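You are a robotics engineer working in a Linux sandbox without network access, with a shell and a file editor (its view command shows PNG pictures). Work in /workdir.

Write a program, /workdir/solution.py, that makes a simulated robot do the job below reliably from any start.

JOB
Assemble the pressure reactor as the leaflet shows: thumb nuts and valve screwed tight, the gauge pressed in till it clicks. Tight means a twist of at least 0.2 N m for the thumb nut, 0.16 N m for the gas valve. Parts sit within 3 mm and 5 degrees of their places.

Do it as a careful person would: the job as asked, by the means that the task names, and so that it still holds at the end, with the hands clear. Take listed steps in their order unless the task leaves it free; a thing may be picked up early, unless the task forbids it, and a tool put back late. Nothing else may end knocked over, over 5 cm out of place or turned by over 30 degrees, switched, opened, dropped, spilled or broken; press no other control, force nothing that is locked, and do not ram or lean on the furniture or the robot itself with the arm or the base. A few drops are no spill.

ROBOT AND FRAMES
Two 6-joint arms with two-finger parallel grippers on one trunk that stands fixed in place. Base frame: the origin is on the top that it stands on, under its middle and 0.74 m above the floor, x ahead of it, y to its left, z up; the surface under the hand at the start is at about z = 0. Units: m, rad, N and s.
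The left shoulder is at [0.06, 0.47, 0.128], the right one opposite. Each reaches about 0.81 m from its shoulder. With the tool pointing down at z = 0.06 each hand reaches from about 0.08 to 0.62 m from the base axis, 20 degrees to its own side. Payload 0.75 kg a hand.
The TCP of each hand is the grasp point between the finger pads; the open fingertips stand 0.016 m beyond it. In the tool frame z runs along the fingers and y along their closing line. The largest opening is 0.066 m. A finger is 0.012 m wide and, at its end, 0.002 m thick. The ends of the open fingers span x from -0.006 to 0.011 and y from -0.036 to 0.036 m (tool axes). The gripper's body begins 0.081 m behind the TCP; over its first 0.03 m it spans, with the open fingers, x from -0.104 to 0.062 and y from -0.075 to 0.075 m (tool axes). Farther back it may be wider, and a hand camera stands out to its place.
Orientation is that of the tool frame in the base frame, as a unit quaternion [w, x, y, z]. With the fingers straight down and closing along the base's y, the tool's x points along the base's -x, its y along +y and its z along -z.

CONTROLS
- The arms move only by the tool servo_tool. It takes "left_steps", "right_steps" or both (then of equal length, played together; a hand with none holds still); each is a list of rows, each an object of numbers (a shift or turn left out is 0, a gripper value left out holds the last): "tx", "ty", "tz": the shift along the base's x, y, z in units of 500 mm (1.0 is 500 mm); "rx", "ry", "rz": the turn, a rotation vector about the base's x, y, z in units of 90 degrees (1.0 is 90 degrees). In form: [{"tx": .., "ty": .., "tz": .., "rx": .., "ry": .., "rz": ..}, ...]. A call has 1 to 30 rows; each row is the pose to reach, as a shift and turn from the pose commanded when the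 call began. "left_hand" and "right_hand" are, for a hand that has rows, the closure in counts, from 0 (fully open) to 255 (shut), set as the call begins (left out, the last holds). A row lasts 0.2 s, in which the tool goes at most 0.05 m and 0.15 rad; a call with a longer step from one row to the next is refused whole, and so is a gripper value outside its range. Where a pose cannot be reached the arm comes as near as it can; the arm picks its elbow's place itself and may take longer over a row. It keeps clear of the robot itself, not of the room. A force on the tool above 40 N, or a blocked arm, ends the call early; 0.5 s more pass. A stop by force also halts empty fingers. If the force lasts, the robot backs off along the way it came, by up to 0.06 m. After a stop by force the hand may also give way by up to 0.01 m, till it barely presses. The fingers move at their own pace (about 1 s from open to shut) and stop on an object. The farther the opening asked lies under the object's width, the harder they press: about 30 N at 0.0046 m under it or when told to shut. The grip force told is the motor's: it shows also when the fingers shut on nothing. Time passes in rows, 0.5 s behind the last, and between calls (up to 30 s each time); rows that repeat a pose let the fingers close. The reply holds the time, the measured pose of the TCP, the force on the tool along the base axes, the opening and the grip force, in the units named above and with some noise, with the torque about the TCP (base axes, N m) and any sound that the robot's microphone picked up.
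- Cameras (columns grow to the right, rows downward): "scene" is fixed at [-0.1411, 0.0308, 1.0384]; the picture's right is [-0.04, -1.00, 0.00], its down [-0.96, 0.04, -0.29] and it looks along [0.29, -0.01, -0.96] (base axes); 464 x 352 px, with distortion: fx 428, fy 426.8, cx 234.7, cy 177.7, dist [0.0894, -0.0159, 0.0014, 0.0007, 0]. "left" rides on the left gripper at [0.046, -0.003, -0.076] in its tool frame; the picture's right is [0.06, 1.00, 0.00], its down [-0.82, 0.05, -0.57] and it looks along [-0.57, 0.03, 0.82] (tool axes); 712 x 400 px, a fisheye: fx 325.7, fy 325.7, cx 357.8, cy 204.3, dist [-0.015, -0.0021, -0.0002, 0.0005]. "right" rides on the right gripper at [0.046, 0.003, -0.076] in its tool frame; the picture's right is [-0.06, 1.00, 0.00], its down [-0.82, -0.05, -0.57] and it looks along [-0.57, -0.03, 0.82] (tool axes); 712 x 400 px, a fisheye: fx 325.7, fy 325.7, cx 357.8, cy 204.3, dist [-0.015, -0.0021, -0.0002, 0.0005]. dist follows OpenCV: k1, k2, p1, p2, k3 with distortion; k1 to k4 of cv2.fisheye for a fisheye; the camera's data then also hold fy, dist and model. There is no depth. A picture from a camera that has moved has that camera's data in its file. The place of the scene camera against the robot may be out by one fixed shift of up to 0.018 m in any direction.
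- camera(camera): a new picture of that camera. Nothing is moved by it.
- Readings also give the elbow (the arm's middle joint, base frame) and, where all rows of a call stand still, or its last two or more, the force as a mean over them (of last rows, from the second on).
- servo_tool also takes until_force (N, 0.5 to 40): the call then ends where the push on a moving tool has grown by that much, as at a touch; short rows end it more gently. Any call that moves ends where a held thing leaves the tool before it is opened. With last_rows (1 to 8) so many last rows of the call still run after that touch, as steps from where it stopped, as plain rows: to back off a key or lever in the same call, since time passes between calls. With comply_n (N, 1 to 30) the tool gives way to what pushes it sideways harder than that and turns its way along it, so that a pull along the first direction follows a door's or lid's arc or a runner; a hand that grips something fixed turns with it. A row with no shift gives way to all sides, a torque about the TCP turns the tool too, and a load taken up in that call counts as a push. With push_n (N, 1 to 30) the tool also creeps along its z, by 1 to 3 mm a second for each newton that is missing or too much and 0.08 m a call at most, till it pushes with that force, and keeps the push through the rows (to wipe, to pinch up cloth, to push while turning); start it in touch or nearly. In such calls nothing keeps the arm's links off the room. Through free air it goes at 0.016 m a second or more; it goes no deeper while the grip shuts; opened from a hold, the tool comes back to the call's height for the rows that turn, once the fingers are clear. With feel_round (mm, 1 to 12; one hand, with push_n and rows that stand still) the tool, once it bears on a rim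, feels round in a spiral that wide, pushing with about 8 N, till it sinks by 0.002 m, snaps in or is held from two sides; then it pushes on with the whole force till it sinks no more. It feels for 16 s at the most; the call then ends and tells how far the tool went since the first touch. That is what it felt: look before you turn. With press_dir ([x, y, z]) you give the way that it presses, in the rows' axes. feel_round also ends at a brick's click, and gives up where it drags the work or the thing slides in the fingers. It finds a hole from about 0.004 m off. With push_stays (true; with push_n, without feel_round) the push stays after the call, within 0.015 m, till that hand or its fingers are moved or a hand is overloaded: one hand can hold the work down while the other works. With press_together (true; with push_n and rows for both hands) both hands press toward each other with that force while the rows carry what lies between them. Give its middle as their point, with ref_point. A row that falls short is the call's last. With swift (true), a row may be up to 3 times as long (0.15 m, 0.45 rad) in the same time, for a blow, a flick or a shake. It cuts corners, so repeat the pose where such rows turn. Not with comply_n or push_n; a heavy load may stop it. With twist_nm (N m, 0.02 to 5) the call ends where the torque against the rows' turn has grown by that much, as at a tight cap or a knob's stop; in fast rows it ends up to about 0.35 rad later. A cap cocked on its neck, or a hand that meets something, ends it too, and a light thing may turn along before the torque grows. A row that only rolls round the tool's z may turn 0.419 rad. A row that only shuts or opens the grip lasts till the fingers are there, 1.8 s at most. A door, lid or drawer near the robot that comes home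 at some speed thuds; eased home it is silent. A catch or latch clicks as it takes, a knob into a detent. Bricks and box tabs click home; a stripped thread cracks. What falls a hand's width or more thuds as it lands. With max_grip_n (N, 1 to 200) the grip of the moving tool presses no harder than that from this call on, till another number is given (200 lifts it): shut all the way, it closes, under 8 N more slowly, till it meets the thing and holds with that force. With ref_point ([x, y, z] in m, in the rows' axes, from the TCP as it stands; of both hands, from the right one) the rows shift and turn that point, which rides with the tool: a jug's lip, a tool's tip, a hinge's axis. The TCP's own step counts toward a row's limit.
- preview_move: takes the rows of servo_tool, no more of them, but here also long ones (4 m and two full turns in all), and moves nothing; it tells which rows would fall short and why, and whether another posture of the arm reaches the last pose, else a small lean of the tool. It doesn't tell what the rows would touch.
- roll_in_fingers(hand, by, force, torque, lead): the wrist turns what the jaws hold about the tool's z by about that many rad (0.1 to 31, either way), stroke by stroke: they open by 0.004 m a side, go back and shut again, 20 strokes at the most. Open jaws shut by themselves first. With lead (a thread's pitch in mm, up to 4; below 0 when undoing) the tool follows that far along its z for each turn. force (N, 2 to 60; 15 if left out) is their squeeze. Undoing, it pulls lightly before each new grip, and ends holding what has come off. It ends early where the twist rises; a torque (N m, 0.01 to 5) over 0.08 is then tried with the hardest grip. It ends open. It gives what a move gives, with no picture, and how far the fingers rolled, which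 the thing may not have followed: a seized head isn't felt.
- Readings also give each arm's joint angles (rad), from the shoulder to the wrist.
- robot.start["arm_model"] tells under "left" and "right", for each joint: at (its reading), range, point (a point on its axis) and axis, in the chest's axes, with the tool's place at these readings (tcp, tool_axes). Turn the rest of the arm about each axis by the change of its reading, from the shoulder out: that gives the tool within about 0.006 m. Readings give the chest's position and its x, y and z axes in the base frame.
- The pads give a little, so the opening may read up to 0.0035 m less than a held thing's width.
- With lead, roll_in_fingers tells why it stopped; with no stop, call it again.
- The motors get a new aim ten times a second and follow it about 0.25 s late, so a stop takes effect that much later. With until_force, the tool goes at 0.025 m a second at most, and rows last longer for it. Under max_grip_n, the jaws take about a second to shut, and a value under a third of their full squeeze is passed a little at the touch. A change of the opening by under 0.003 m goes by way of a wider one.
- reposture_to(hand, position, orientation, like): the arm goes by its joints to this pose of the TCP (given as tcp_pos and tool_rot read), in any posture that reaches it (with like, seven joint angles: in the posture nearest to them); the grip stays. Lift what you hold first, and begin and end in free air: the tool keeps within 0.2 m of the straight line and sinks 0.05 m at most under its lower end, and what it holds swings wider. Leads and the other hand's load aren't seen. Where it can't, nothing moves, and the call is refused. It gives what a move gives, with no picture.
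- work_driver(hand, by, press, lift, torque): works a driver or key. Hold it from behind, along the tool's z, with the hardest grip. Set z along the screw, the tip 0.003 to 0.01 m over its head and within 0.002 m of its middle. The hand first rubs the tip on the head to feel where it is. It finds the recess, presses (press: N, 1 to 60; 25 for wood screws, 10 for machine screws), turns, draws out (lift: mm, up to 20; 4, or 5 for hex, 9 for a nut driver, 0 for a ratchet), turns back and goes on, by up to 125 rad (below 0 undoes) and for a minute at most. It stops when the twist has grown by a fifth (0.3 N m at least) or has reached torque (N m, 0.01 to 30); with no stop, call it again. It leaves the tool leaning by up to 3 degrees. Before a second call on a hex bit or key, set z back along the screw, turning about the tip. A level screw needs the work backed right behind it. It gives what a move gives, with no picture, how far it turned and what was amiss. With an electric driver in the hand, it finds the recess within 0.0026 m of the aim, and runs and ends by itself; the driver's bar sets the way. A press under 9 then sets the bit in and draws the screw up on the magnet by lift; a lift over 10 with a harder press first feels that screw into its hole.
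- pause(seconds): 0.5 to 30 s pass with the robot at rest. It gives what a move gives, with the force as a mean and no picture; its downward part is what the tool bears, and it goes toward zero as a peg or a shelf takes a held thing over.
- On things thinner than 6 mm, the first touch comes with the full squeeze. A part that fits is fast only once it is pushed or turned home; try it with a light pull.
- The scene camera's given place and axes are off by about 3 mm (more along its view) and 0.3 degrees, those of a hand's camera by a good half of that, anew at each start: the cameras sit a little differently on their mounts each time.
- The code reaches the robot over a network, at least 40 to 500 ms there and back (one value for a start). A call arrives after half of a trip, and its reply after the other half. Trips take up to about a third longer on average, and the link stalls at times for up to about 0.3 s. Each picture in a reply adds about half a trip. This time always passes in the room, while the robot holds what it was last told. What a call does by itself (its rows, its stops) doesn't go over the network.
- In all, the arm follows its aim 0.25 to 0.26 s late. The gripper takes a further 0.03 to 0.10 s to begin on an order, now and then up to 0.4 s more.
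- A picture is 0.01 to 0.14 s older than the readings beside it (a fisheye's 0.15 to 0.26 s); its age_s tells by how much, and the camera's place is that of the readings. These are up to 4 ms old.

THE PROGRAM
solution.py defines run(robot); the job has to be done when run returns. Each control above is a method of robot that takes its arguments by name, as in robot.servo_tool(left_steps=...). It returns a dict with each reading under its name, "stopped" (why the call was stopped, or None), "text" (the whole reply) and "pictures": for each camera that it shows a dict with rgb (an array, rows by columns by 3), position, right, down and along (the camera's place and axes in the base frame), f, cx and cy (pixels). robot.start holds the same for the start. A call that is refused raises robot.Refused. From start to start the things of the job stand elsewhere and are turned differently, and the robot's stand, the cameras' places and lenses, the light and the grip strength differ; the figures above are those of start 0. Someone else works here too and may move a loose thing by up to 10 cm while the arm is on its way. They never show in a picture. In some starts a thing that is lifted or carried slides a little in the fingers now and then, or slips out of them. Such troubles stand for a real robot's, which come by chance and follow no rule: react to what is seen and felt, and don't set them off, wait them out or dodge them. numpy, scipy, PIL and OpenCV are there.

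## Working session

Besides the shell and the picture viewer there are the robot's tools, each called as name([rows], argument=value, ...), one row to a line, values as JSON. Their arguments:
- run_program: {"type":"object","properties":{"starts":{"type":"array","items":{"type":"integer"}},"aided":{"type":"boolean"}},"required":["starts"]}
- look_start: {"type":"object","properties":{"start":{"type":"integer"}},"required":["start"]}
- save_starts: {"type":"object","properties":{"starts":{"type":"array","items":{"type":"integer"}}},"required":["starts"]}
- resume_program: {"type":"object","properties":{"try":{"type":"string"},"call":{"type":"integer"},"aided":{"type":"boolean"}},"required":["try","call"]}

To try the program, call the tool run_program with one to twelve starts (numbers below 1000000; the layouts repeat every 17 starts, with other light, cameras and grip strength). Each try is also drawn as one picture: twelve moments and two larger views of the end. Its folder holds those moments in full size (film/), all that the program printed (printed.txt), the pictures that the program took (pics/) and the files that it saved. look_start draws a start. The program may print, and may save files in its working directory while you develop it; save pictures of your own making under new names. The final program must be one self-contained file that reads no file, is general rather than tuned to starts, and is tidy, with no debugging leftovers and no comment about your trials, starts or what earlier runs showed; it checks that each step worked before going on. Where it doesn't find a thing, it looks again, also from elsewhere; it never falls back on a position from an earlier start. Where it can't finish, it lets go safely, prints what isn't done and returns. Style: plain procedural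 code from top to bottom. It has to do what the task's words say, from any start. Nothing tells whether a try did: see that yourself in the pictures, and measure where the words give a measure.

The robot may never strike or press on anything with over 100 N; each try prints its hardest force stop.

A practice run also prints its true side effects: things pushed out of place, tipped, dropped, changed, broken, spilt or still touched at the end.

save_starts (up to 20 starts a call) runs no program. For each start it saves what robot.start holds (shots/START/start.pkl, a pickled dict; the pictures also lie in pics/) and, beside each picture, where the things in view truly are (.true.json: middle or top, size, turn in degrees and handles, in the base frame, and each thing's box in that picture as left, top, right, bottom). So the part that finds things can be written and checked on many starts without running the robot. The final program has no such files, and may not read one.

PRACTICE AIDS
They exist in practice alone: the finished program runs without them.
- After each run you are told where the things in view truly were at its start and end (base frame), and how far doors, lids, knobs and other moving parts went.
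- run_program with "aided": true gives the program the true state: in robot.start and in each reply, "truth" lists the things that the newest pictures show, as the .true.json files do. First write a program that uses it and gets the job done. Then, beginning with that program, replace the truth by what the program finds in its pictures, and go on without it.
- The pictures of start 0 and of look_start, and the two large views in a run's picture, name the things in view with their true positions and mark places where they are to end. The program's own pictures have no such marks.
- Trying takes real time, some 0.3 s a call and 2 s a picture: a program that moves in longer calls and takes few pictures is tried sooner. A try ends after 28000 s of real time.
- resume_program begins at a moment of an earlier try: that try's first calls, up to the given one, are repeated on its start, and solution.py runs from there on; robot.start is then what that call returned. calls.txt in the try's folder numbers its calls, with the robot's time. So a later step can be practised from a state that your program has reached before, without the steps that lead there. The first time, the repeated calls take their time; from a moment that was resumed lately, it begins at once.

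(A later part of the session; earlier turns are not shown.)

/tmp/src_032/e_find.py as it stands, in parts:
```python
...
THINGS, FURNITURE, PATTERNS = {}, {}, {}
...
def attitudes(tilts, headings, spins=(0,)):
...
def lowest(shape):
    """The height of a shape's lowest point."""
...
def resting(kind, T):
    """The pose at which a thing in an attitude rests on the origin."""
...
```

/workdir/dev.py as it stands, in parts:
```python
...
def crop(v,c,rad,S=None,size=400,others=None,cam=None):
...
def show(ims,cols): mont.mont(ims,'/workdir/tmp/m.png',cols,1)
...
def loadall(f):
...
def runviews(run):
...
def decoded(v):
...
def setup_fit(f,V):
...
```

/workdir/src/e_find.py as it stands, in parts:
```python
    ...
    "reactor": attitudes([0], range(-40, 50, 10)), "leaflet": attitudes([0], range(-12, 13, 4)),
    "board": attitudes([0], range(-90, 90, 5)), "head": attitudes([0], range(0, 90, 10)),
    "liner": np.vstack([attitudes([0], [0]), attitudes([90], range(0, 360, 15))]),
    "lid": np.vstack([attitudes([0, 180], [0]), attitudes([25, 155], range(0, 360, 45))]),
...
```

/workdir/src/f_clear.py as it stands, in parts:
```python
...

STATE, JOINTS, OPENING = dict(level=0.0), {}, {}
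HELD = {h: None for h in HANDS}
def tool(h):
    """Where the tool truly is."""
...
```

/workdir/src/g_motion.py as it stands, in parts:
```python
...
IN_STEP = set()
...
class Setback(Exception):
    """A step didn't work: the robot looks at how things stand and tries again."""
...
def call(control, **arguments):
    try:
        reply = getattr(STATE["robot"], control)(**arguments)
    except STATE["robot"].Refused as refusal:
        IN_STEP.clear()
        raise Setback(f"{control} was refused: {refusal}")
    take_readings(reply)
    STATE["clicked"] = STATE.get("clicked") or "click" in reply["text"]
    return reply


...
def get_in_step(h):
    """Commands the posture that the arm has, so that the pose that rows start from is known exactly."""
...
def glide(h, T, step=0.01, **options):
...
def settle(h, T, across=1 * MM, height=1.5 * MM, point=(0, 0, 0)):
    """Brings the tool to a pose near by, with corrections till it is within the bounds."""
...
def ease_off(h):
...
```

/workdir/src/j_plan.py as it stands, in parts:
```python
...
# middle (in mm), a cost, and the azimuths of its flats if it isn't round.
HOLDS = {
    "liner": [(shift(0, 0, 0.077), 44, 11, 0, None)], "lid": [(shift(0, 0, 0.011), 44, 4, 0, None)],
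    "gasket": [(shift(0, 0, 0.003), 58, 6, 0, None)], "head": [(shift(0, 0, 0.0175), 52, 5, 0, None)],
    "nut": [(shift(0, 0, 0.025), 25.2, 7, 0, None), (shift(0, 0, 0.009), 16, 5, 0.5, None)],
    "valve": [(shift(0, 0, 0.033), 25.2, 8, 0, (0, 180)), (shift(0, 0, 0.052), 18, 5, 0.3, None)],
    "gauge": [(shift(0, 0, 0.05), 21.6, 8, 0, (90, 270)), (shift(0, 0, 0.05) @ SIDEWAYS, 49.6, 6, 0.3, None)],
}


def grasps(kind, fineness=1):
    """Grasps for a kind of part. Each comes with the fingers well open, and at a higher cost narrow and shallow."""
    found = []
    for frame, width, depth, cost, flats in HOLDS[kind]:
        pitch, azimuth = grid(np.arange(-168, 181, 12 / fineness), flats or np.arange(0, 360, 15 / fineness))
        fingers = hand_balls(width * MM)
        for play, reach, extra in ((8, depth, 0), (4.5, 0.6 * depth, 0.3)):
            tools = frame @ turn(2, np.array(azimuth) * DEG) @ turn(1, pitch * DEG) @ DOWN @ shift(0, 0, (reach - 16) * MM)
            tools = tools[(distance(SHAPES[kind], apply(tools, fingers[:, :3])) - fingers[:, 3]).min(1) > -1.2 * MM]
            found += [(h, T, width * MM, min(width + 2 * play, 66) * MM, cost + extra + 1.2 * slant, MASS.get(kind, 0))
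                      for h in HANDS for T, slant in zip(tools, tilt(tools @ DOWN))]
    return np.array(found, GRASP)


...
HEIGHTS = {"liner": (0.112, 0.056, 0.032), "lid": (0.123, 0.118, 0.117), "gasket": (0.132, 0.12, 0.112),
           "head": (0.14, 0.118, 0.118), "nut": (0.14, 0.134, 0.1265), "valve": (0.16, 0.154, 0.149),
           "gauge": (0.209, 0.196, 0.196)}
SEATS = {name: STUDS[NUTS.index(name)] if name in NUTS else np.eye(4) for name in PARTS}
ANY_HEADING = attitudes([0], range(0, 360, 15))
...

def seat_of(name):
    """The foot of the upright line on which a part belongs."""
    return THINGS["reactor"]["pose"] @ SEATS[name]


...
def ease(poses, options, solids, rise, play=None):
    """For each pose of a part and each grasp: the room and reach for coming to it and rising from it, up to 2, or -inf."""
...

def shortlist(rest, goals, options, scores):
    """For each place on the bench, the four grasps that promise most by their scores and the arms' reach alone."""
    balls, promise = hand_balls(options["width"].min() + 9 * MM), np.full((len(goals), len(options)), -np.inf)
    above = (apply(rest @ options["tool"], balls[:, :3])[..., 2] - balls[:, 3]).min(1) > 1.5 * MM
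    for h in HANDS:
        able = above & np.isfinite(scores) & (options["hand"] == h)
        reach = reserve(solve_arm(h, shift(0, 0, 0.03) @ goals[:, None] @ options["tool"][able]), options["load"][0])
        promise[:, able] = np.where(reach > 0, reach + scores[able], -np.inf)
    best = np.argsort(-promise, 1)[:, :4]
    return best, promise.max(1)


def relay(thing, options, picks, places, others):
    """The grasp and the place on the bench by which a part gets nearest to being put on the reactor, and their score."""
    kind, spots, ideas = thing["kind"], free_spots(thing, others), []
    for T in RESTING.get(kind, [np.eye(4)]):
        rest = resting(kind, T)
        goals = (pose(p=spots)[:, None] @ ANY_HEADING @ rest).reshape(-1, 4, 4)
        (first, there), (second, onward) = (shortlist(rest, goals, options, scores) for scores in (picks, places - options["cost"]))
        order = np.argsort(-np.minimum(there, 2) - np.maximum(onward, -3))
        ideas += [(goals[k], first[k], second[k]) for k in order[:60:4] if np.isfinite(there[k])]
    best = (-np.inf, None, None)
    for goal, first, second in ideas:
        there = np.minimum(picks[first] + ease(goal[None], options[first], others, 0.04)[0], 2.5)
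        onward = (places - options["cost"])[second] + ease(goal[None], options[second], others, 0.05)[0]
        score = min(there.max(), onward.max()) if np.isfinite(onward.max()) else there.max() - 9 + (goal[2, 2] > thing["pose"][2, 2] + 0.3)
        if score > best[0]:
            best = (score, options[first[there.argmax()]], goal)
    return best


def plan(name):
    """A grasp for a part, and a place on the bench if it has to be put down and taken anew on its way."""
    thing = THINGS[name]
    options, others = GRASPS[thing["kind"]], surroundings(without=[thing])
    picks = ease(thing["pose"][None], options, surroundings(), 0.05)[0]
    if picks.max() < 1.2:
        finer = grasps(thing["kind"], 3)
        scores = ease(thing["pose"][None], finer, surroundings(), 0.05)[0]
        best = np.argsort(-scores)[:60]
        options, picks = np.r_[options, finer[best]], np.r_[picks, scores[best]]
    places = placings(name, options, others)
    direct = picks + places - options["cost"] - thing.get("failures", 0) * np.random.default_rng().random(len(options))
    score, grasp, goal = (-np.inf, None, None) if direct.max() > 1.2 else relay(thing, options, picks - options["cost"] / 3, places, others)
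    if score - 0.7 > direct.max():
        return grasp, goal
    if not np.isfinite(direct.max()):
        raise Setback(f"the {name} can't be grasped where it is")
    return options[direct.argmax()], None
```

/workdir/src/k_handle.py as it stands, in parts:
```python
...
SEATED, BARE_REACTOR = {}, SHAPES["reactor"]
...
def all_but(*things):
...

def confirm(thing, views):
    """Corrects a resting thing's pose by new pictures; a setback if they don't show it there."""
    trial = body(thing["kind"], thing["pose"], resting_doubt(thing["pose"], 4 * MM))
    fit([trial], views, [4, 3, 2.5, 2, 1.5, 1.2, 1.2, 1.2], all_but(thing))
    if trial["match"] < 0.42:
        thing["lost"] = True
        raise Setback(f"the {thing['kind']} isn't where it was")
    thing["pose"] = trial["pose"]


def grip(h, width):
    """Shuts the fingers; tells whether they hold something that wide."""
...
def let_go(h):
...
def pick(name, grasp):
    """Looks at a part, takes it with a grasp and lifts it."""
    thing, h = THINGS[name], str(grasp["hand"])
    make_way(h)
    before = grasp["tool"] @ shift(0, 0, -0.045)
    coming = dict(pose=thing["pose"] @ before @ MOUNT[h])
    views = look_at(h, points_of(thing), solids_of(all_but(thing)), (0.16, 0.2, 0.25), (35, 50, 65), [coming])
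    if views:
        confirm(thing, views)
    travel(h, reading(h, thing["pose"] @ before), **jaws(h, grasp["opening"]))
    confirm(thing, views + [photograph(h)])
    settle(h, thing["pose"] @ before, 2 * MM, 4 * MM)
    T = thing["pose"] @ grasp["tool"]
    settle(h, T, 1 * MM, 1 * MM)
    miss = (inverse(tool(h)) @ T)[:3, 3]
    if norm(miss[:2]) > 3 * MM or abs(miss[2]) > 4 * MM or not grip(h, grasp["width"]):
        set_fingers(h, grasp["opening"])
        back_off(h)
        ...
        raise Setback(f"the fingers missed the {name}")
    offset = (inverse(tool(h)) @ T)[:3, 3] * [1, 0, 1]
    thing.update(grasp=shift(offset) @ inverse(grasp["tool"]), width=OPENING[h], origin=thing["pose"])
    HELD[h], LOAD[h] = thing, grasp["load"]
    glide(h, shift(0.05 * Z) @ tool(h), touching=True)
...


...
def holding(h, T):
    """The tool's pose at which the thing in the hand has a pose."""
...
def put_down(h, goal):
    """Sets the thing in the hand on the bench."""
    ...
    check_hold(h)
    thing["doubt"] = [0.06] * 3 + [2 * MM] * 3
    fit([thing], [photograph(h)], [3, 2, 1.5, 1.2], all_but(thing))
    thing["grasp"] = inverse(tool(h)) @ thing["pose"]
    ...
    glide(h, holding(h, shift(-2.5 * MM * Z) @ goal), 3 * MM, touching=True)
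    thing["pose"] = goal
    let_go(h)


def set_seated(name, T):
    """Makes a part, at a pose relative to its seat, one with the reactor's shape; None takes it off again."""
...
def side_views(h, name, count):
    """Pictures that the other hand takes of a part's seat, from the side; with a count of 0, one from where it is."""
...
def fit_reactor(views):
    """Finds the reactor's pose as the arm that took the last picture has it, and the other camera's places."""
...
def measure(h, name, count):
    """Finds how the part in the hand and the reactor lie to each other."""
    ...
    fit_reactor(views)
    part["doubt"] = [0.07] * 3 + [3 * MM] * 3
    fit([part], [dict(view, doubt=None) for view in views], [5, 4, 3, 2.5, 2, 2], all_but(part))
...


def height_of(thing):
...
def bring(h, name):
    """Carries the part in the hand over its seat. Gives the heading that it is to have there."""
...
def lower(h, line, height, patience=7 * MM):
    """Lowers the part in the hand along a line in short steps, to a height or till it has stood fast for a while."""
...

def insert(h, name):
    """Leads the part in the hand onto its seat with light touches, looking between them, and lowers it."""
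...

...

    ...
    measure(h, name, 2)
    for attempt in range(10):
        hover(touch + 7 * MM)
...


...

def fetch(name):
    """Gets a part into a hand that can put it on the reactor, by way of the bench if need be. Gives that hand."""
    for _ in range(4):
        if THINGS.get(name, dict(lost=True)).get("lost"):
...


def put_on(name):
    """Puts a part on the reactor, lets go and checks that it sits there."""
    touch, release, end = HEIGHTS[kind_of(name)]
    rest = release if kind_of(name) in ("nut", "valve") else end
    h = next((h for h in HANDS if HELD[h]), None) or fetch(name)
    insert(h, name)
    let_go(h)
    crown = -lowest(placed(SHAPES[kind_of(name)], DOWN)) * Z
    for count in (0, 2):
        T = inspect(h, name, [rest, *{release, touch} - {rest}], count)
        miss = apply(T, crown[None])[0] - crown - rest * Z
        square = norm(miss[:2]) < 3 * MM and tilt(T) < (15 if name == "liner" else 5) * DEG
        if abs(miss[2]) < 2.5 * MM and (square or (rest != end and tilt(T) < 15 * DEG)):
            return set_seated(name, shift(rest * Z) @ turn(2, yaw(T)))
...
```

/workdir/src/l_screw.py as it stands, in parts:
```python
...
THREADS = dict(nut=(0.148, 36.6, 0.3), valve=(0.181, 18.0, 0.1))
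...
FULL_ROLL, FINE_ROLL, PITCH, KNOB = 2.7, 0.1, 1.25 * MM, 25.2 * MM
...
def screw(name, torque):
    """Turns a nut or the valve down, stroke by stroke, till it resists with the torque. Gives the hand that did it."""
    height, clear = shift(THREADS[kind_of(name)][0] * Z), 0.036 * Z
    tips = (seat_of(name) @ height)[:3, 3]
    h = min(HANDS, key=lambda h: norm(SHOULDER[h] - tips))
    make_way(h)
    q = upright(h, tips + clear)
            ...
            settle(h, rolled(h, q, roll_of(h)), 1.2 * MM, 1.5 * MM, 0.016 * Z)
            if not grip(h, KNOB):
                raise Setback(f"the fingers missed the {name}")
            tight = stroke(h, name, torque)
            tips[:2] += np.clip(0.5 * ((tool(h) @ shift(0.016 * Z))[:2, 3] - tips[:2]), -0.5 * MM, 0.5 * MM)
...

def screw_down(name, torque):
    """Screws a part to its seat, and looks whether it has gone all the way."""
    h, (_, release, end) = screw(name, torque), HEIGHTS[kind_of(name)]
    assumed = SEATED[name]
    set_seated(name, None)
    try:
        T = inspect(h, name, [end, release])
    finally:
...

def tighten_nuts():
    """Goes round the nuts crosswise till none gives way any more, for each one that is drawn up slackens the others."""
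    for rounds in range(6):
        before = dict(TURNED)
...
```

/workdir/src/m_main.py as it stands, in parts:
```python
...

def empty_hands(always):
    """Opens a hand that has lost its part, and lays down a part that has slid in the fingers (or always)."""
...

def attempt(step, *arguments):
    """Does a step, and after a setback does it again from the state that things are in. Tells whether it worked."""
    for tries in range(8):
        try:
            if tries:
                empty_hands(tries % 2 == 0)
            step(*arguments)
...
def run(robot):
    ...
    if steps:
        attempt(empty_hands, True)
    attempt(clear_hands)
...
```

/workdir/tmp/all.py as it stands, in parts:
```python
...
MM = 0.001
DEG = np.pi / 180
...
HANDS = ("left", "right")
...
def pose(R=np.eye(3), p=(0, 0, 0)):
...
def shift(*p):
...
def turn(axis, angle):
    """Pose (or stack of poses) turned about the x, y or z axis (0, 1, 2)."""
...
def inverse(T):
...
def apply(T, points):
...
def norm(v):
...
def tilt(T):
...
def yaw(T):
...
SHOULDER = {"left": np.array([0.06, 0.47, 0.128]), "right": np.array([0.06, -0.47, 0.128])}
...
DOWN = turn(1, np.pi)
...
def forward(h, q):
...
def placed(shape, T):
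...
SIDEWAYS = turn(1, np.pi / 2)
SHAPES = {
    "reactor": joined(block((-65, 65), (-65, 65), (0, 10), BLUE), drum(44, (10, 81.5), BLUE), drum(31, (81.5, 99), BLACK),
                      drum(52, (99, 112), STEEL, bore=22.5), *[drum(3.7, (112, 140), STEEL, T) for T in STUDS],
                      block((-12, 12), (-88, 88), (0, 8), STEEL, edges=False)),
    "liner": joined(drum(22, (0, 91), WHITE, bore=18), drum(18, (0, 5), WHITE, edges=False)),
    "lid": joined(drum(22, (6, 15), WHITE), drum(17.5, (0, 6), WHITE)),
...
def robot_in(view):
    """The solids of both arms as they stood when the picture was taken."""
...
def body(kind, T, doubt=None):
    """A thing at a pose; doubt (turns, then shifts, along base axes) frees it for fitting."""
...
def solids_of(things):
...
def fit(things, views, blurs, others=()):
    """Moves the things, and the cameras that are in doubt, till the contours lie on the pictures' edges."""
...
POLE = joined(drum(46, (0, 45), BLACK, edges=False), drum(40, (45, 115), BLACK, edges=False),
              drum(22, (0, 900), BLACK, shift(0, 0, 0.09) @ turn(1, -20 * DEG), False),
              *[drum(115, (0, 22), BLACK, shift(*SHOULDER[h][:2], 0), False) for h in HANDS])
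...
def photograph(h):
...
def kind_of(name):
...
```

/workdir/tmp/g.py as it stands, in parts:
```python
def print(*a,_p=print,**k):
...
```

```bash
cd /workdir && awk '$1>=106 && $1<=137' runs/037_start114/log.txt | cut -c1-170 | grep -v "reactor m" ; grep -l "slipped\|left the tool" runs/*/log.txt; grep -h "slipped\|left the tool" runs/0[23][0-6]*/log.txt | grep -v PRINT | cut -c1-150 | head -20; grep -h "grip" runs/03[3-7]*/log.txt | grep " 52.0 " 
```

```text
106 t246 c111   fit#15 [34, 35] head m0.69 n536 d[-0.8 -1.2  0.8] r[-0.5  0.6 -0. ] e[0.  0.  0.1]
106 t246 c111   settle left 0 [-0.8  1.6  0. ] [ 0.4 -0.5 -0.1]  [-0.1, -0.5, 1.4]
109 t250 c111   settle left 3 [-0.2 -0.2 -0.1] [ 0.  -0.   0.2]  [0.2, -0.6, 1.0]
110 t251 c111   grip left 51.8 52.0 28.8 True
111 t253 c111   glide left [-0.4 -0.4 -3.2]  [0.6, -1.3, -9.0] 51.8 
111 t253 c111 INSERT left head
112 t259 c111   travel left [235.2 -11.5 195.2] [ 0.3  0.2 -2.9]
113 t260 c111   settle left 1 [ 0.2 -0.5 -1.5] [0.  0.  0.2] seat [  0.2  -0.5 154.5] tilt 0.0 [4.1, -8.1, -4.9]
114 t264 c111   travel right [ 97.2 -94.7 205.2] [-0.1  0.3 -0.7]
117 t275 c113   travel right [ 270.4 -127.4  166.9] [ 0.9 -0.9 -4.8]
119 t275 c114   fit#17 [36, 37, 38] head m0.78 n568 d[-0.3 -0.3  0.5] r[0.1 0.  0. ] e[0.1 0.  0.1]
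119 t275 c115 MEASURE head seat [ -0.8  -0.1 158. ] tilt 1.0
120 t278 c115   settle left 1 [ 0.4 -0.4 -0.4] [ 0.1  0.  -0.1] seat [  0.4  -0.4 146.6] tilt 0.1 [-0.5, -0.6, -4.1]
122 t278 c116   fit#20 [39, 40] head m0.73 n459 d[-0.5 -0.1 -0.8] r[-0.5 -0.1  0. ] e[0.1 0.1 0.1]
122 t278 c116 MEASURE head seat [ -0.1   1.1 145.9] tilt 1.2
123 t280 c116     nudge seat [ -0.3   0.5 142.8] tilt 1.0 [-0.1, 2.1, -6.1] TRUE head [0.235, -0.011, 0.164] yaw 180.0 tilt 0 z [0.143, 0.185]
124 t281 c116     nudge seat [ -0.5   0.8 140.8] tilt 0.6 [-3.2, 7.5, -7.7] TRUE head [0.235, -0.011, 0.162] yaw 180.0 tilt 1 z [0.14, 0.184]
125 t282 c116     nudge seat [ -0.4   0.7 140.7] tilt 0.6 [-1.5, 2.7, -6.4] TRUE head [0.235, -0.011, 0.162] yaw 180.0 tilt 1 z [0.14, 0.184]
126 t283 c116     nudge seat [ -0.1   0.5 137.6] tilt 0.1 [-3.4, 7.6, -6.4] TRUE head [0.236, -0.011, 0.159] yaw 180.0 tilt 1 z [0.137, 0.181]
127 t284 c116     nudge seat [ -0.1   0.5 137.6] tilt 0.1 [-1.9, 6.1, -2.3] TRUE head [0.236, -0.011, 0.159] yaw -180.0 tilt 1 z [0.137, 0.181]
128 t284 c116     nudge seat [ -0.2   0.5 137.5] tilt 0.1 [-0.9, 2.5, 7.9] TRUE head [0.236, -0.011, 0.159] yaw -180.0 tilt 1 z [0.137, 0.181]
129 t285 c116     nudge seat [ -0.2   0.5 137.5] tilt 0.1 [-2.6, 4.4, 11.2] TRUE head [0.236, -0.011, 0.159] yaw -180.0 tilt 1 z [0.137, 0.181]
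130 t286 c116     nudge seat [ -0.2   0.4 137.5] tilt 0.1 [-4.7, 11.0, 4.8] TRUE head [0.235, -0.011, 0.159] yaw -180.0 tilt 1 z [0.137, 0.181]
131 t287 c116   glide left [ 0.   0.6 -1.9] seat [ -0.2   1.1 148.1] tilt 0.1 [-2.8, 7.2, -8.7] 51.8 
131 t287 c116   settle left 0 [-0.2  1.1  1.1] [-0.1  0.1  0.1] seat [ -0.2   1.1 148.1] tilt 0.1 [-2.8, 7.2, -8.7]
133 t287 c117   fit#23 [41, 42] head m0.75 n457 d[-0.1 -0.  -0.4] r[ 0.5 -0.1 -0. ] e[0.1 0.1 0.1]
133 t287 c117 MEASURE head seat [ -0.2   1.  148.1] tilt 0.8
134 t290 c117     nudge seat [ -0.    0.5 145.7] tilt 1.0 [-2.0, 6.1, -8.3] TRUE head [0.236, -0.011, 0.167] yaw -180.0 tilt 1 z [0.145, 0.189]
135 t290 c117     nudge seat [  0.2  -0.1 144.2] tilt 1.1 [-1.0, 2.8, -6.8] TRUE head [0.236, -0.012, 0.166] yaw -180.0 tilt 1 z [0.144, 0.188]
136 t291 c118     nudge seat [  0.   -0.2 144.1] tilt 1.0 [-1.4, 3.2, -7.4] TRUE head [0.236, -0.012, 0.166] yaw -180.0 tilt 1 z [0.143, 0.188]
137 t292 c118     nudge seat [ -0.4   0.1 140.4] tilt 1.2 [1.1, -3.4, -3.9] TRUE head [0.236, -0.012, 0.162] yaw -180.0 tilt 1 z [0.139, 0.184]
runs/011_start4/log.txt
runs/018_start4/log.txt
runs/026_start4/log.txt
runs/032_start121/log.txt
runs/036_start128/log.txt
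runs/037_start114/log.txt
runs/037_start115/log.txt
runs/037_start118/log.txt
497 spin 5.2 [-3.5 -3.2  7.1] [   2.6    0.7   -2.3   -4.     2.7 -204.8] [255.2 116.6 174.6] [-2.4, 3.1, -2.2] [0.0, -0.03, -0.02] 0.0 3.2 ['stopped 
201 t419 c111 TEXT servo_tool ['stopped in row 6 (left hand): the held thing left the tool; the commanded pose is now the measured one']
201 t422 c111 SETBACK in send the head slipped out
201 t422 c111 RETRY the head slipped out
284 t596 c138 SETBACK in pick the nut slipped out
284 t596 c138 RETRY the nut slipped out
727 t1328 c259 TEXT servo_tool ['stopped in row 1 (left hand): the held thing left the tool; the commanded pose is now the measured one']
727 t1328 c259 SETBACK in send a part slipped out of the fingers
172 t354 c186   grip left 51.9 52.0 32.7 True
182 t373 c191   grip left 51.8 52.0 25.7 True
184 t401 c189   grip right 51.3 52.0 33.1 True
209 t438 c193   grip right 51.8 52.0 33.0 True
237 t481 c197   grip right 51.2 52.0 33.3 True
266 t524 c202   grip right 51.5 52.0 33.6 True
164 t335 c191   grip left 51.6 52.0 33.1 True
172 t368 c189   grip left 51.5 52.0 32.8 True
91 t205 c102   grip left 51.4 52.0 23.0 True
93 t212 c105   grip left 51.6 52.0 20.8 True
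90 t203 c104   grip left 51.7 52.0 29.1 True
110 t251 c111   grip left 51.8 52.0 28.8 True
91 t252 c101   grip left 51.5 52.0 32.3 True
90 t217 c99   grip left 51.7 52.0 27.0 True
```

```bash
cd /workdir && python - <<'EOF'
from dev import *
run='037_start114'
for m in loadall(run+'/mov.pkl'):
    if 88<=m['n']<=92 or 107<=m['n']<=112 or 141<=m['n']<=160: print(m['n'],m['t'],len(m['aims']),m['force'],m['torque'],(forward(m['h'],m['q'])[:3,3]*1e3).round(1),m['opt'])
EOF
sed -n '88,93p;154,162p' runs/037_start114/calls.txt | cut -c1-200; ls runs/037_start114 runs/037_start114/film
```

```text
89 201.4 5 [1.0, 0.3, 1.4] [0.07, 0.04, 0.0] [223.8 188.2  46.8] {}
90 202.9 1 [0.8, 1.9, 6.1] [-0.09, 0.3, -0.05] [223.8 188.4  46. ] {'left_hand': 251}
91 204.8 6 [0.4, -0.5, -3.6] [-0.06, -0.08, 0.01] [224.  186.8  99.1] {}
107 247.9 5 [-0.8, 0.1, 1.7] [0.09, 0.02, 0.02] [226.3 189.4  47.6] {}
108 248.8 1 [0.6, 0.0, 1.1] [0.08, 0.03, 0.0] [226.  190.4  46.7] {}
109 249.6 1 [0.2, -0.6, 1.0] [0.1, 0.07, 0.0] [224.8 189.8  46.4] {}
110 251.3 1 [0.0, -1.1, 7.8] [0.18, 0.05, -0.03] [224.4 189.   46.5] {'left_hand': 251}
111 253.2 6 [0.6, -1.3, -9.0] [-0.05, -0.08, -0.02] [224.5 188.4  93.2] {}
112 258.8 24 [-3.1, 6.3, -8.8] [0.0, -0.02, -0.06] [238.3  -8.5 192.4] {}
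141 295.3 1 [0.7, -0.6, 6.9] [-0.01, 0.01, 0.06] [238.7 -10.6 163.8] {}
142 296.1 1 [-1.1, -1.5, -3.6] [0.12, 0.07, 0.03] [238.3 -10.1 161.2] {}
143 297.6 4 [2.6, -8.1, -5.2] [0.1, 0.07, -0.04] [238.6  -8.9 150.2] {}
144 298.4 1 [1.9, -5.2, -2.7] [0.09, 0.12, -0.04] [238.6  -8.8 149.8] {}
145 299.3 1 [1.5, -3.0, -4.9] [0.01, 0.0, -0.02] [238.7  -8.6 149.4] {}
146 300.1 1 [1.0, -2.3, 1.0] [0.36, 0.07, 0.0] [238.7  -9.  149.5] {}
147 302.2 7 [-2.7, 6.5, -9.4] [-0.09, -0.09, -0.03] [237.9  -8.6 174.1] {}
148 303.1 1 [-1.8, 7.0, -10.0] [-0.06, -0.02, -0.01] [238.3  -9.4 174.2] {}
151 305.1 1 [-1.0, 1.8, -5.2] [0.0, -0.01, -0.03] [238.5  -9.5 173.8] {}
152 305.9 1 [-1.4, 2.1, -6.2] [-0.06, -0.06, 0.01] [238.1  -9.4 171.6] {}
153 306.8 1 [0.7, 0.0, -5.9] [0.05, 0.01, 0.03] [238.1  -9.3 170.8] {}
154 307.6 1 [0.0, -1.5, -4.4] [0.15, -0.02, -0.01] [238.2  -9.1 167.9] {}
155 308.4 1 [-2.4, 5.3, -7.3] [-0.09, -0.01, -0.02] [238.4  -9.2 163.9] {}
159 317.6 22 [0.0, 0.8, -4.7] [0.07, 0.0, -0.05] [225.3 191.2  91.2] {}
88 199.4 s camera
89 201.4 s servo_tool
90 202.9 s servo_tool
91 204.8 s servo_tool
92 206.4 s pause
93 207.4 s servo_tool
154 307.6 s servo_tool
155 308.4 s servo_tool
156 310.0 s servo_tool
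157 311.6 s pause
158 312.4 s reposture_to
159 317.6 s servo_tool
160 319.2 s pause
161 320.9 s servo_tool
162 322.5 s pause
runs/037_start114:
calls.txt
ck.pkl
film
film.png
fits.pkl
log.txt
mov.pkl
pics
printed.txt
solution.py
views.pkl

runs/037_start114/film:
00_0s.png
01_19s.png
02_33s.png
03_59s.png
04_80s.png
05_133s.png
06_148s.png
07_186s.png
08_222s.png
09_272s.png
10_303s.png
11_344s.png
```

```bash
cd /workdir && for d in runs/037_* runs/036_* runs/02[0-9]_start1[01]*; do echo $d $(stat -c %w $d/solution.py | cut -c12-19) $(stat -c %y $d/log.txt 2>/dev/null | cut -c12-19) $(stat -c %y $d/film.png | cut -c12-19) $(tail -1 $d/calls.txt) pics $(grep -c camera $d/calls.txt); done; free -m; nproc; du -sh runs; df -h /workdir | tail -1
```

```text
runs/037_start103 01:18:09 01:41:21 00:00:00 440 899.0 s servo_tool pics 103
runs/037_start105 01:18:41 01:35:07 00:00:00 318 571.6 s servo_tool pics 68
runs/037_start114 01:18:06 01:29:38 00:00:00 172 344.3 s servo_tool pics 45
runs/037_start115 01:18:09 01:48:03 00:00:00 533 1341.3 s servo_tool pics 142
runs/037_start118 01:18:09 01:30:04 00:00:00 145 368.5 s servo_tool pics 43
runs/036_start126 00:07:36 00:20:23 00:00:00 113 242.2 s servo_tool pics 31
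runs/036_start127 00:07:54 00:47:32 00:00:00 858 1479.0 s servo_tool pics 124
runs/036_start128 00:07:34 00:50:19 00:00:00 906 1604.1 s servo_tool pics 130
runs/036_start129 00:07:55 00:27:42 00:00:00 284 552.1 s servo_tool pics 64
runs/036_start130 00:07:36 00:49:51 00:00:00 923 1498.5 s servo_tool pics 138
runs/036_start131 00:07:34 00:31:22 00:00:00 336 704.4 s servo_tool pics 87
runs/029_start102 21:06:27 21:08:29 00:00:00 41 81.4 s servo_tool pics 18
runs/029_start103 21:05:52 21:07:59 00:00:00 41 73.8 s servo_tool pics 18
runs/029_start104 21:05:52 21:07:55 00:00:00 41 80.2 s servo_tool pics 18
runs/029_start105 21:06:30 21:08:25 00:00:00 41 77.4 s servo_tool pics 18
runs/029_start106 21:06:56 21:08:45 00:00:00 41 72.5 s servo_tool pics 18
runs/029_start107 21:05:52 21:08:00 00:00:00 41 75.5 s servo_tool pics 18
runs/029_start108 21:06:29 21:08:30 00:00:00 41 83.8 s servo_tool pics 18
runs/029_start109 21:05:53 21:07:59 00:00:00 41 74.1 s servo_tool pics 18
runs/029_start110 21:06:28 21:08:27 00:00:00 41 78.0 s servo_tool pics 18
               total        used        free      shared  buff/cache   available
Mem:            3987         337        3488          13         386        3649
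Swap:              0           0           0
2
2.4G	runs
/dev/vda        252G  3.9G   78G   5% /
```

```bash
cd /workdir && python - <<'EOF'
from dev import *
run='037_start118'; V=runviews(run); F=loadall(run+'/fits.pkl'); setup_fit(F[-1],V)
ks=sorted(V)[-3:]
show([crop(decoded(V[k]),[.062,.009,.025],.09,POLE[:2],size=420) for k in ks],3)
print([t for t in V[ks[-1]]['truth'] if 'valve' in t['name']])
EOF
```

```text
[{'name': 'gas valve', 'centre': [0.062, 0.009, 0.025], 'size': [0.042, 0.026, 0.06], 'yaw': 16.0, 'tilt': 90, 'foot_top_z': [0.0, 0.049]}]
```

View /workdir/tmp/m.png

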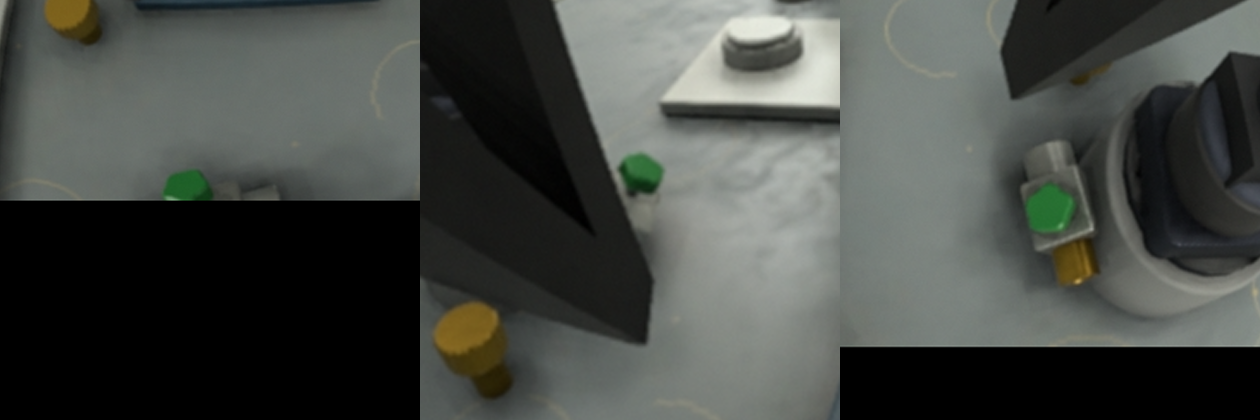

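```bash
cd /workdir && awk '$1>=250 && $1<=272' runs/037_start115/log.txt | grep "fit#" | cut -c1-200; python - <<'EOF'
from dev import *
run='037_start115'; V=runviews(run); F=loadall(run+'/fits.pkl')
ims=[]
for f in [f for f in F if f['call'] in (255,258) and len(f['t1'])==2]:
    vs=setup_fit(f,V)
    for v,T in zip(vs,f['v1']):
        v['pose']=T; t=f['t1'][1]
        ims.append(crop(v,apply(t['pose'],np.array([[0,0,.03]]))[0],.055,solids_of([t]),size=330,others=robot_in(v)))
show(ims,5)
EOF
```

```text
255 t580 c123   fit#40 [52, 53, 54] reactor m0.70 n1011 d[-0.4 -1.7 -1.4] r[-0.3  0.4 -0.2] e[0.2 0.2 0.4]
255 t580 c124   fit#41 [52, 53, 54] gauge m0.92 n431 d[ 0.4  0.1 -1.5] r[-1.   0.3 -0.7] e[0.  0.1 0.1]
255 t580 c124   fit#42 [52, 53, 54] reactor m0.66 n1018 d[-0.1 -0.2 -0.8] r[-0.1  0.1  0. ] e[0.1 0.1 0.2] gauge m0.89 n436 d[ 0.4  0.4 -1.2] r[-0.1  0.3  0.7] e[0.1 0.1 0.1]
258 t585 c125   fit#43 [55, 56] reactor m0.70 n711 d[-0.3 -1.7 -1.5] r[-0.3  0.4 -0.2] e[0.2 0.2 0.4]
258 t585 c125   fit#44 [55, 56] gauge m0.91 n240 d[ 0.  -0.6  0.5] r[ 3.4 -0.3 -0.5] e[0.1 0.1 0.1]
258 t585 c126   fit#45 [55, 56] reactor m0.66 n709 d[-0.1 -0.1 -0.7] r[-0.  0.  0.] e[0.1 0.1 0.2] gauge m0.90 n242 d[ 0.2  0.2 -0.6] r[1.4 0.2 0.4] e[0.1 0.1 0.2]
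272 t602 c126   fit#46 [57, 58] reactor m0.70 n697 d[-0.1 -1.8 -1.3] r[-0.4  0.4 -0.2] e[0.2 0.2 0.4]
272 t602 c127   fit#47 [57, 58] gauge m0.92 n234 d[-0.5 -0.1  0.4] r[-3.2 -0.2 -0.3] e[0.1 0.1 0.1]
272 t602 c127   fit#48 [57, 58] reactor m0.66 n696 d[-0.1 -0.1 -0.8] r[-0.   0.1  0.1] e[0.1 0.2 0.2] gauge m0.90 n239 d[ 0.2  0.2 -0.7] r[1.5 0.2 0.3] e[0.1 0.1 0.2]
```

View /workdir/tmp/m.png

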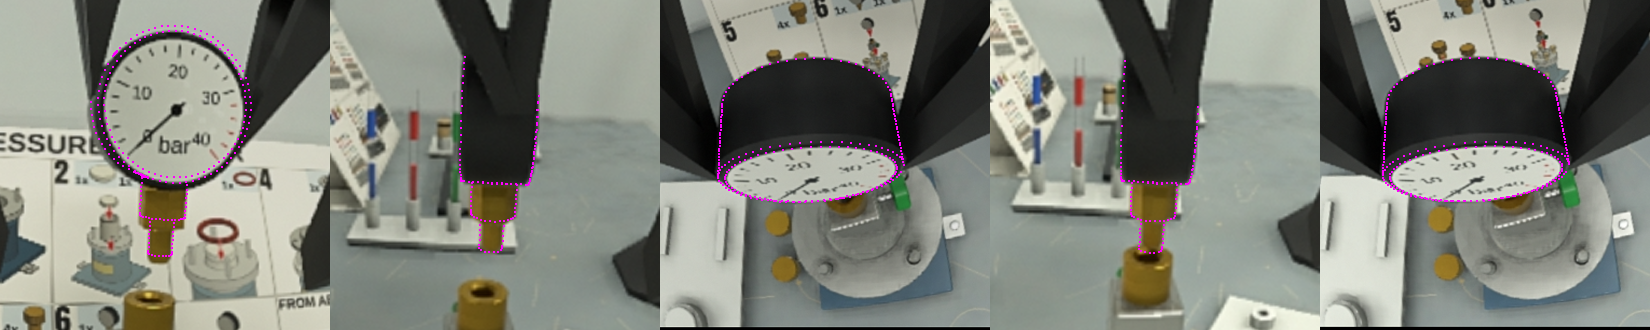

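```bash
cd /workdir && python - <<'EOF'
def sub(f,a,b,n=1):
    s=open('src/'+f).read(); assert s.count(a)>=1,(f,a); assert n==0 or s.count(a)==n,(f,a,s.count(a)); open('src/'+f,'w').write(s.replace(a,b))
def between(f,a,b,new):
    s=open('src/'+f).read(); i=s.index(a); j=s.index(b,i) if b else len(s); open('src/'+f,'w').write(s[:i]+new+s[j:])
sub('g_motion.py','''    STATE["clicked"] = STATE.get("clicked") or "click" in reply["text"]
''','''    STATE["clicked"] |= "click" in reply["text"] or "snap" in reply["text"]
''')
sub('f_clear.py','dict(level=0.0)','dict(level=0.0, clicked=False)')
sub('e_find.py','''"board": attitudes([0], range(-90, 90, 5)), "head": attitudes([0], range(0, 90, 10)),''','''"board": attitudes([0], range(-90, 90, 5)),
    "head": np.vstack([attitudes([0], range(0, 90, 10)), attitudes([15], range(0, 360, 45), (0, 30, 60))]),''')
between('j_plan.py','HOLDS = {','\n\ndef grasps','''HOLDS = {
    "liner": [(shift(0, 0, 0.077), 44, 11, 0, None), (shift(0, 0, 0.04), 44, 11, 0.9, None)],
    "lid": [(shift(0, 0, 0.011), 44, 4, 0, None), (shift(0, 0, 0.003), 35, 2.5, 0.9, None)],
    "gasket": [(shift(0, 0, 0.003), 58, 6, 0, None)],
    "head": [(shift(0, 0, 0.0175), 52, 5, 0, None)],
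    "nut": [(shift(0, 0, 0.025), 25.2, 7, 0, None), (shift(0, 0, 0.009), 16, 5, 0.5, None),
            (shift(0, 0, 0.0155) @ SIDEWAYS, 31, 5, 0.9, (90, 270))],
    "valve": [(shift(0, 0, 0.033), 25.2, 8, 0, (0, 180)), (shift(0, 0, 0.052), 18, 5, 0.3, None),
              (shift(0, 0, 0.007), 18, 5, 1.2, None), (shift(0.0255, 0, 0.0315) @ SIDEWAYS, 18.4, 5, 1.5, None)],
    "gauge": [(shift(0, 0, 0.05), 21.6, 8, 0, (90, 270)), (shift(0, 0, 0.05) @ SIDEWAYS, 49.6, 6, 0.4, None),
              (shift(0, 0, 0.018), 15.2, 5, 1.2, None)],
}
''')
sub('j_plan.py','"gauge": (0.209, 0.196, 0.196)}','"gauge": (0.209, 0.198, 0.198)}')
between('j_plan.py','LYING = ','\n\ndef seat_of','''# Ways to put a part down: its tilt and spin as it is let go, the tilt that it then topples to, and how far it drops.
UPRIGHT, LYING = [(0, 0, 0, 0)], [(90, spin, 90, 0) for spin in range(0, 360, 30)]
RESTING = dict(nut=UPRIGHT + LYING, liner=UPRIGHT + LYING, valve=UPRIGHT + LYING[3::3],
               lid=UPRIGHT + [(180, 0, 180, 0)] + [(72, spin, 0, 0.012) for spin in range(0, 360, 30)],
               gauge=LYING[::6] + [(65, 90, 65, 0), (65, 270, 65, 0), (15, 180, 90, 0), (25, 180, 90, 0)])
''')
between('j_plan.py','    for T in RESTING.get','\n\ndef plan','''    places, frames = places - options["cost"], (pose(p=spots)[:, None] @ ANY_HEADING).reshape(-1, 4, 4)
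    for lean, spin, toppled, drop in RESTING.get(kind, UPRIGHT):
        release, rest = (resting(kind, T) for T in attitudes([lean, toppled], [0], [spin]))
        first, there = shortlist(frames, shift(drop * Z) @ release, options, picks)
        second, onward = shortlist(frames, rest, options, places)
        order = np.argsort(-np.minimum(there, 2) - np.maximum(onward, -3))
        ideas += [(frames[k] @ shift(drop * Z) @ release, frames[k] @ rest, first[k], second[k], 0.5 * (lean != toppled))
                  for k in order[:60:4] if np.isfinite(there[k])]
    best = (-np.inf, None, None)
    for goal, end, first, second, cost in ideas:
        there = np.minimum(picks[first] + ease(goal[None], options[first], others, 0.04)[0], 2.5)
        onward = (places[second] + ease(end[None], options[second], others, 0.05)[0]).max()
        score = min(there.max(), onward) if np.isfinite(onward) else there.max() - 9 + (end[2, 2] > thing["pose"][2, 2] + 0.3)
        if score - cost > best[0]:
            best = (score - cost, options[first[there.argmax()]], goal)
    return best
''')
sub('j_plan.py','def shortlist(rest, goals, options, scores):','def shortlist(frames, rest, options, scores):')
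sub('j_plan.py','np.full((len(goals), len(options)), -np.inf)\n    above','np.full((len(frames), len(options)), -np.inf)\n    above')
sub('j_plan.py','shift(0, 0, 0.03) @ goals[:, None] @ options["tool"][able])','shift(0.03 * Z) @ frames[:, None] @ rest @ options["tool"][able])')

sub('k_handle.py','''    thing.update(grasp=shift(offset) @ inverse(grasp["tool"]), width=OPENING[h], origin=thing["pose"])
''','''    thing.update(grasp=shift(offset) @ inverse(grasp["tool"]), width=OPENING[h], name=name, hand=h)
    if not on_seat(name):
        thing["origin"] = thing["pose"]
''')
sub('k_handle.py','''def confirm(''','''def on_seat(name):
    """Whether a part was last on the upright line on which it belongs."""
    return name in THINGS and norm((THINGS[name]["pose"] - seat_of(name))[:2, 3]) < 12 * MM


def confirm(''')
sub('k_handle.py','''    thing["doubt"] = [0.06] * 3 + [2 * MM] * 3
''','''    thing["doubt"] = [0.02] * 3 + [2 * MM] * 3
''')
sub('k_handle.py','''    thing["pose"] = goal
    let_go(h)
''','''    thing["lost"] = True
    let_go(h)
''')
sub('k_handle.py','part["doubt"] = [0.07] * 3 + [3 * MM] * 3','part["doubt"] = [0.07 if count else 0.012] * 3 + [3 * MM] * 3')
between('k_handle.py','def insert(','\n\ndef fetch','''def lead_in(h, line):
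    """Lowers the part in the hand onto its seat, and presses the gauge till it clicks. Tells whether it got there."""
    part = HELD[h]
    touch, release, _ = HEIGHTS[part["kind"]]
    STATE["clicked"] = False
    lower(h, line, touch - 5 * MM)
    if height_of(part) > touch - 3.5 * MM:
        return False
    if part["kind"] == "gauge":
        lower(h, line, release - 8 * MM, 22 * MM)
        if STATE["clicked"]:
            return True
        glide(h, shift(8 * MM * Z) @ tool(h), 4 * MM, touching=True)
        STATE["clicked"] = height_of(part) < release + 3 * MM
        return STATE["clicked"]
    if height_of(part) > release + 10 * MM:
        glide(h, shift((release + 4 * MM - height_of(part)) * Z) @ tool(h), 4 * MM, touching=True)
    lower(h, line, release, 5 * MM)
    return height_of(part) < release + 3 * MM


def lift_off(h):
    """Lifts the part in the hand straight up, clear of its seat."""
    rise = HEIGHTS[HELD[h]["kind"]][0] + 10 * MM - height_of(HELD[h])
    glide(h, shift(max(rise, 0) * Z) @ tool(h), 4 * MM, touching=True)


def insert(h, name):
    """Leads the part in the hand onto its seat with light touches, looking between them."""
    part, touch = HELD[h], HEIGHTS[kind_of(name)][0]
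    heading = bring(h, name)

    def hover(height):
        settle(h, holding(h, seat_of(name) @ heading @ shift(height * Z)), 1.5 * MM, 2.5 * MM, part["grasp"][:3, 3])

    hover(touch + 16 * MM)
    measure(h, name, 2)
    for tries in range(10):
        hover(touch + 7 * MM)
        measure(h, name, 2 * (tries % 4 == 3))
        if lead_in(h, seat_of(name) @ shift(turn(2, 2.4 * tries)[:3, 0] * 0.6 * MM * np.sqrt(max(tries - 1, 0))) @ heading):
            return ease_off(h)
        lift_off(h)
    raise Setback(f"the {name} didn't go in")


def inspect(h, name, height, count):
    """Looks at a part that should be on its seat at a height. Gives its pose relative to the seat, or None."""
    heading = turn(2, yaw(inverse(seat_of(name)) @ THINGS[name]["pose"]))
    views = side_views(h, name, count) + [photograph(h)]
    set_seated(name, shift(height * Z) @ heading)
    try:
        fit_reactor(views)
    finally:
        set_seated(name, None)
    part, heights = THINGS[name], [height, *set(HEIGHTS[kind_of(name)]) - {height}]
    trials = [body(part["kind"], seat_of(name) @ shift(z * Z) @ heading, [0.04, 0.04, 0.1] + [2 * MM] * 3) for z in heights]
    for trial in trials:
        fit([trial], [dict(view, doubt=None) for view in views], [3, 2.5, 2, 1.5, 1.2, 1.2], all_but(part))
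    best = max(trials, key=lambda trial: trial["match"] + 0.05 * (trial is trials[0]))
    part.update(lost=best["match"] < 0.35, pose=best["pose"])
    return None if part["lost"] else inverse(seat_of(name)) @ best["pose"]


def sits_right(h, name, top):
    """Looks, if need be from more sides, whether a part sits on its seat and no higher than top. If so, notes it."""
    end, crown = HEIGHTS[kind_of(name)][2], -lowest(placed(SHAPES[kind_of(name)], DOWN)) * Z
    aside, lean = (np.inf, 15) if top > end else (3 * MM, 15 if name == "liner" else 5)
    for count in (0, 2):
        T = inspect(h, name, top, count)
        if T is not None:
            foot = apply(T, crown[None])[0] - crown
            if end - 2.5 * MM < foot[2] < top + 2.5 * MM and norm(foot[:2]) < aside and tilt(T) < lean * DEG:
                set_seated(name, shift(np.clip(foot[2], end, top) * Z) @ turn(2, yaw(T)))
                return True
    return False
''')
between('k_handle.py','def put_on(',None,'''def put_on(name):
    """Puts a part on the reactor, lets go and checks that it sits there."""
    _, release, end = HEIGHTS[kind_of(name)]
    top = release if kind_of(name) in THREADS else end
    h = next((h for h in HANDS if HELD[h]), None)
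    if not h and on_seat(name) and (name != "gauge" or STATE["clicked"]) and sits_right(STATE["hand"], name, top):
        return
    h = STATE["hand"] = h or fetch(name)
    insert(h, name)
    let_go(h)
    if not sits_right(h, name, top):
        raise Setback(f"the {name} doesn't sit right")
''')
sub('k_handle.py',', name=name, hand=h)',', name=name)')
sub('l_screw.py','''    height, clear = shift(''','''    if name not in SEATED:
        put_on(name)
    height, clear = shift(''')
sub('l_screw.py','''    h = min(HANDS, key=lambda h: norm(SHOULDER[h] - tips))
''','''    h = STATE["hand"] = min(HANDS, key=lambda h: norm(SHOULDER[h] - tips))
''')
sub('l_screw.py','''            if not grip(h, KNOB):
''','''            if not grip(h, KNOB):
                set_seated(name, None)
''')
between('l_screw.py','def screw_down(','\n\ndef tighten_nuts','''def screw_down(name, torque):
    """Screws a part to its seat, and looks whether it has gone all the way."""
    h = screw(name, torque)
    set_seated(name, None)
    if not sits_right(h, name, HEIGHTS[kind_of(name)][2]):
        raise Setback(f"the {name} isn't down on its seat")
''')
between('m_main.py','def empty_hands(','\n\ndef attempt','''def recover(start_anew):
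    """Opens a hand that has lost its part, and lays down a part that has slid far in the fingers, or to start anew."""
    FURNITURE.pop("unseen", None)
    call("pause", seconds=1)
    for h, thing in HELD.items():
        if thing is None:
            continue
        if h not in IN_STEP:
            get_in_step(h)
        slid = abs(OPENING[h] - thing["width"]) > 3 * MM
        engaged = on_seat(thing["name"]) and height_of(thing) < HEIGHTS[thing["kind"]][0] + 10 * MM
        if OPENING[h] < 3 * MM or (engaged and (slid or STATE["clicked"])):
            thing["lost"] = True
            let_go(h)
            continue
        if engaged:
            lift_off(h)
        if slid or start_anew:
            thing["width"] = OPENING[h]
            put_down(h, thing["origin"])
''')
sub('m_main.py','empty_hands(tries % 2 == 0)','recover(tries % 2 == 0)')
sub('m_main.py','attempt(empty_hands, True)','attempt(recover, True)')
sub('m_main.py','range(8)','range(10)')
EOF
(python tmp/t5.py 102 108 117 > tmp/o1.txt &  python tmp/t5.py 114 116 118 105 > tmp/o2.txt; wait; cat tmp/o1.txt tmp/o2.txt)
```

```text
102 0 lin l44/24 | lid l44/35 | gas l58/11 | hea l52/24 | nut r25/0 | nut l25/24 | nut r25/0 | nut r25/0 | val r25/0 | gau[62] r21/48 RELAY [ 77. -19.] lean 42 16 cpu 5 | gau[65] l21/36 cpu 28
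108 6 lin l44/24 | lid r44/11 | gas l58/11 | hea l52/24 | nut r25/0 | nut[178] l16/144 RELAY [224. 306.] lean 35 55 cpu 8 | nut[90] l25/47 | nut r25/0 | nut r25/0 | val r18/11 | gau r21/11 cpu 30
117 15 lin l44/24 | lid l44/11 | gas l58/11 | hea l52/24 | nut r25/24 | nut r25/0 | nut r25/11 | nut[88] r25/72 | val r25/11 | gau[88] l49/54 RELAY [211.  54.] lean 34 69 cpu 3 | gau[14] l21/35 cpu 21
114 12 lin l44/11 | lid l44/0 | gas l58/0 | hea l52/0 | nut r25/11 | nut r25/0 | nut r25/0 | nut r25/24 | val r25/11 | gau[108] l49/89 RELAY [395. 145.] lean 22 0 cpu 3 | gau[90] l49/58 cpu 25
116 14 lin l44/24 | lid l44/11 | gas l58/11 | hea l52/24 | nut r25/0 | nut r25/0 | nut r25/0 | nut r25/0 | val r25/11 | gau[125] r21/84 cpu 24
118 16 lin l44/11 | lid l44/11 | gas l58/0 | hea l52/0 | nut r25/11 | nut l25/11 | nut r25/0 | nut r25/11 | val r18/11 | gau[87] r49/54 cpu 22
105 3 lin l44/36 | lid l44/24 | gas l58/24 | hea l52/0 RELAY [140. -20.] lean 0 0 cpu 2 | hea r52/0 | nut r25/11 | nut r25/0 | nut r25/0 | nut r25/0 | val[56] r25/11 | gau r21/11 cpu 20
```

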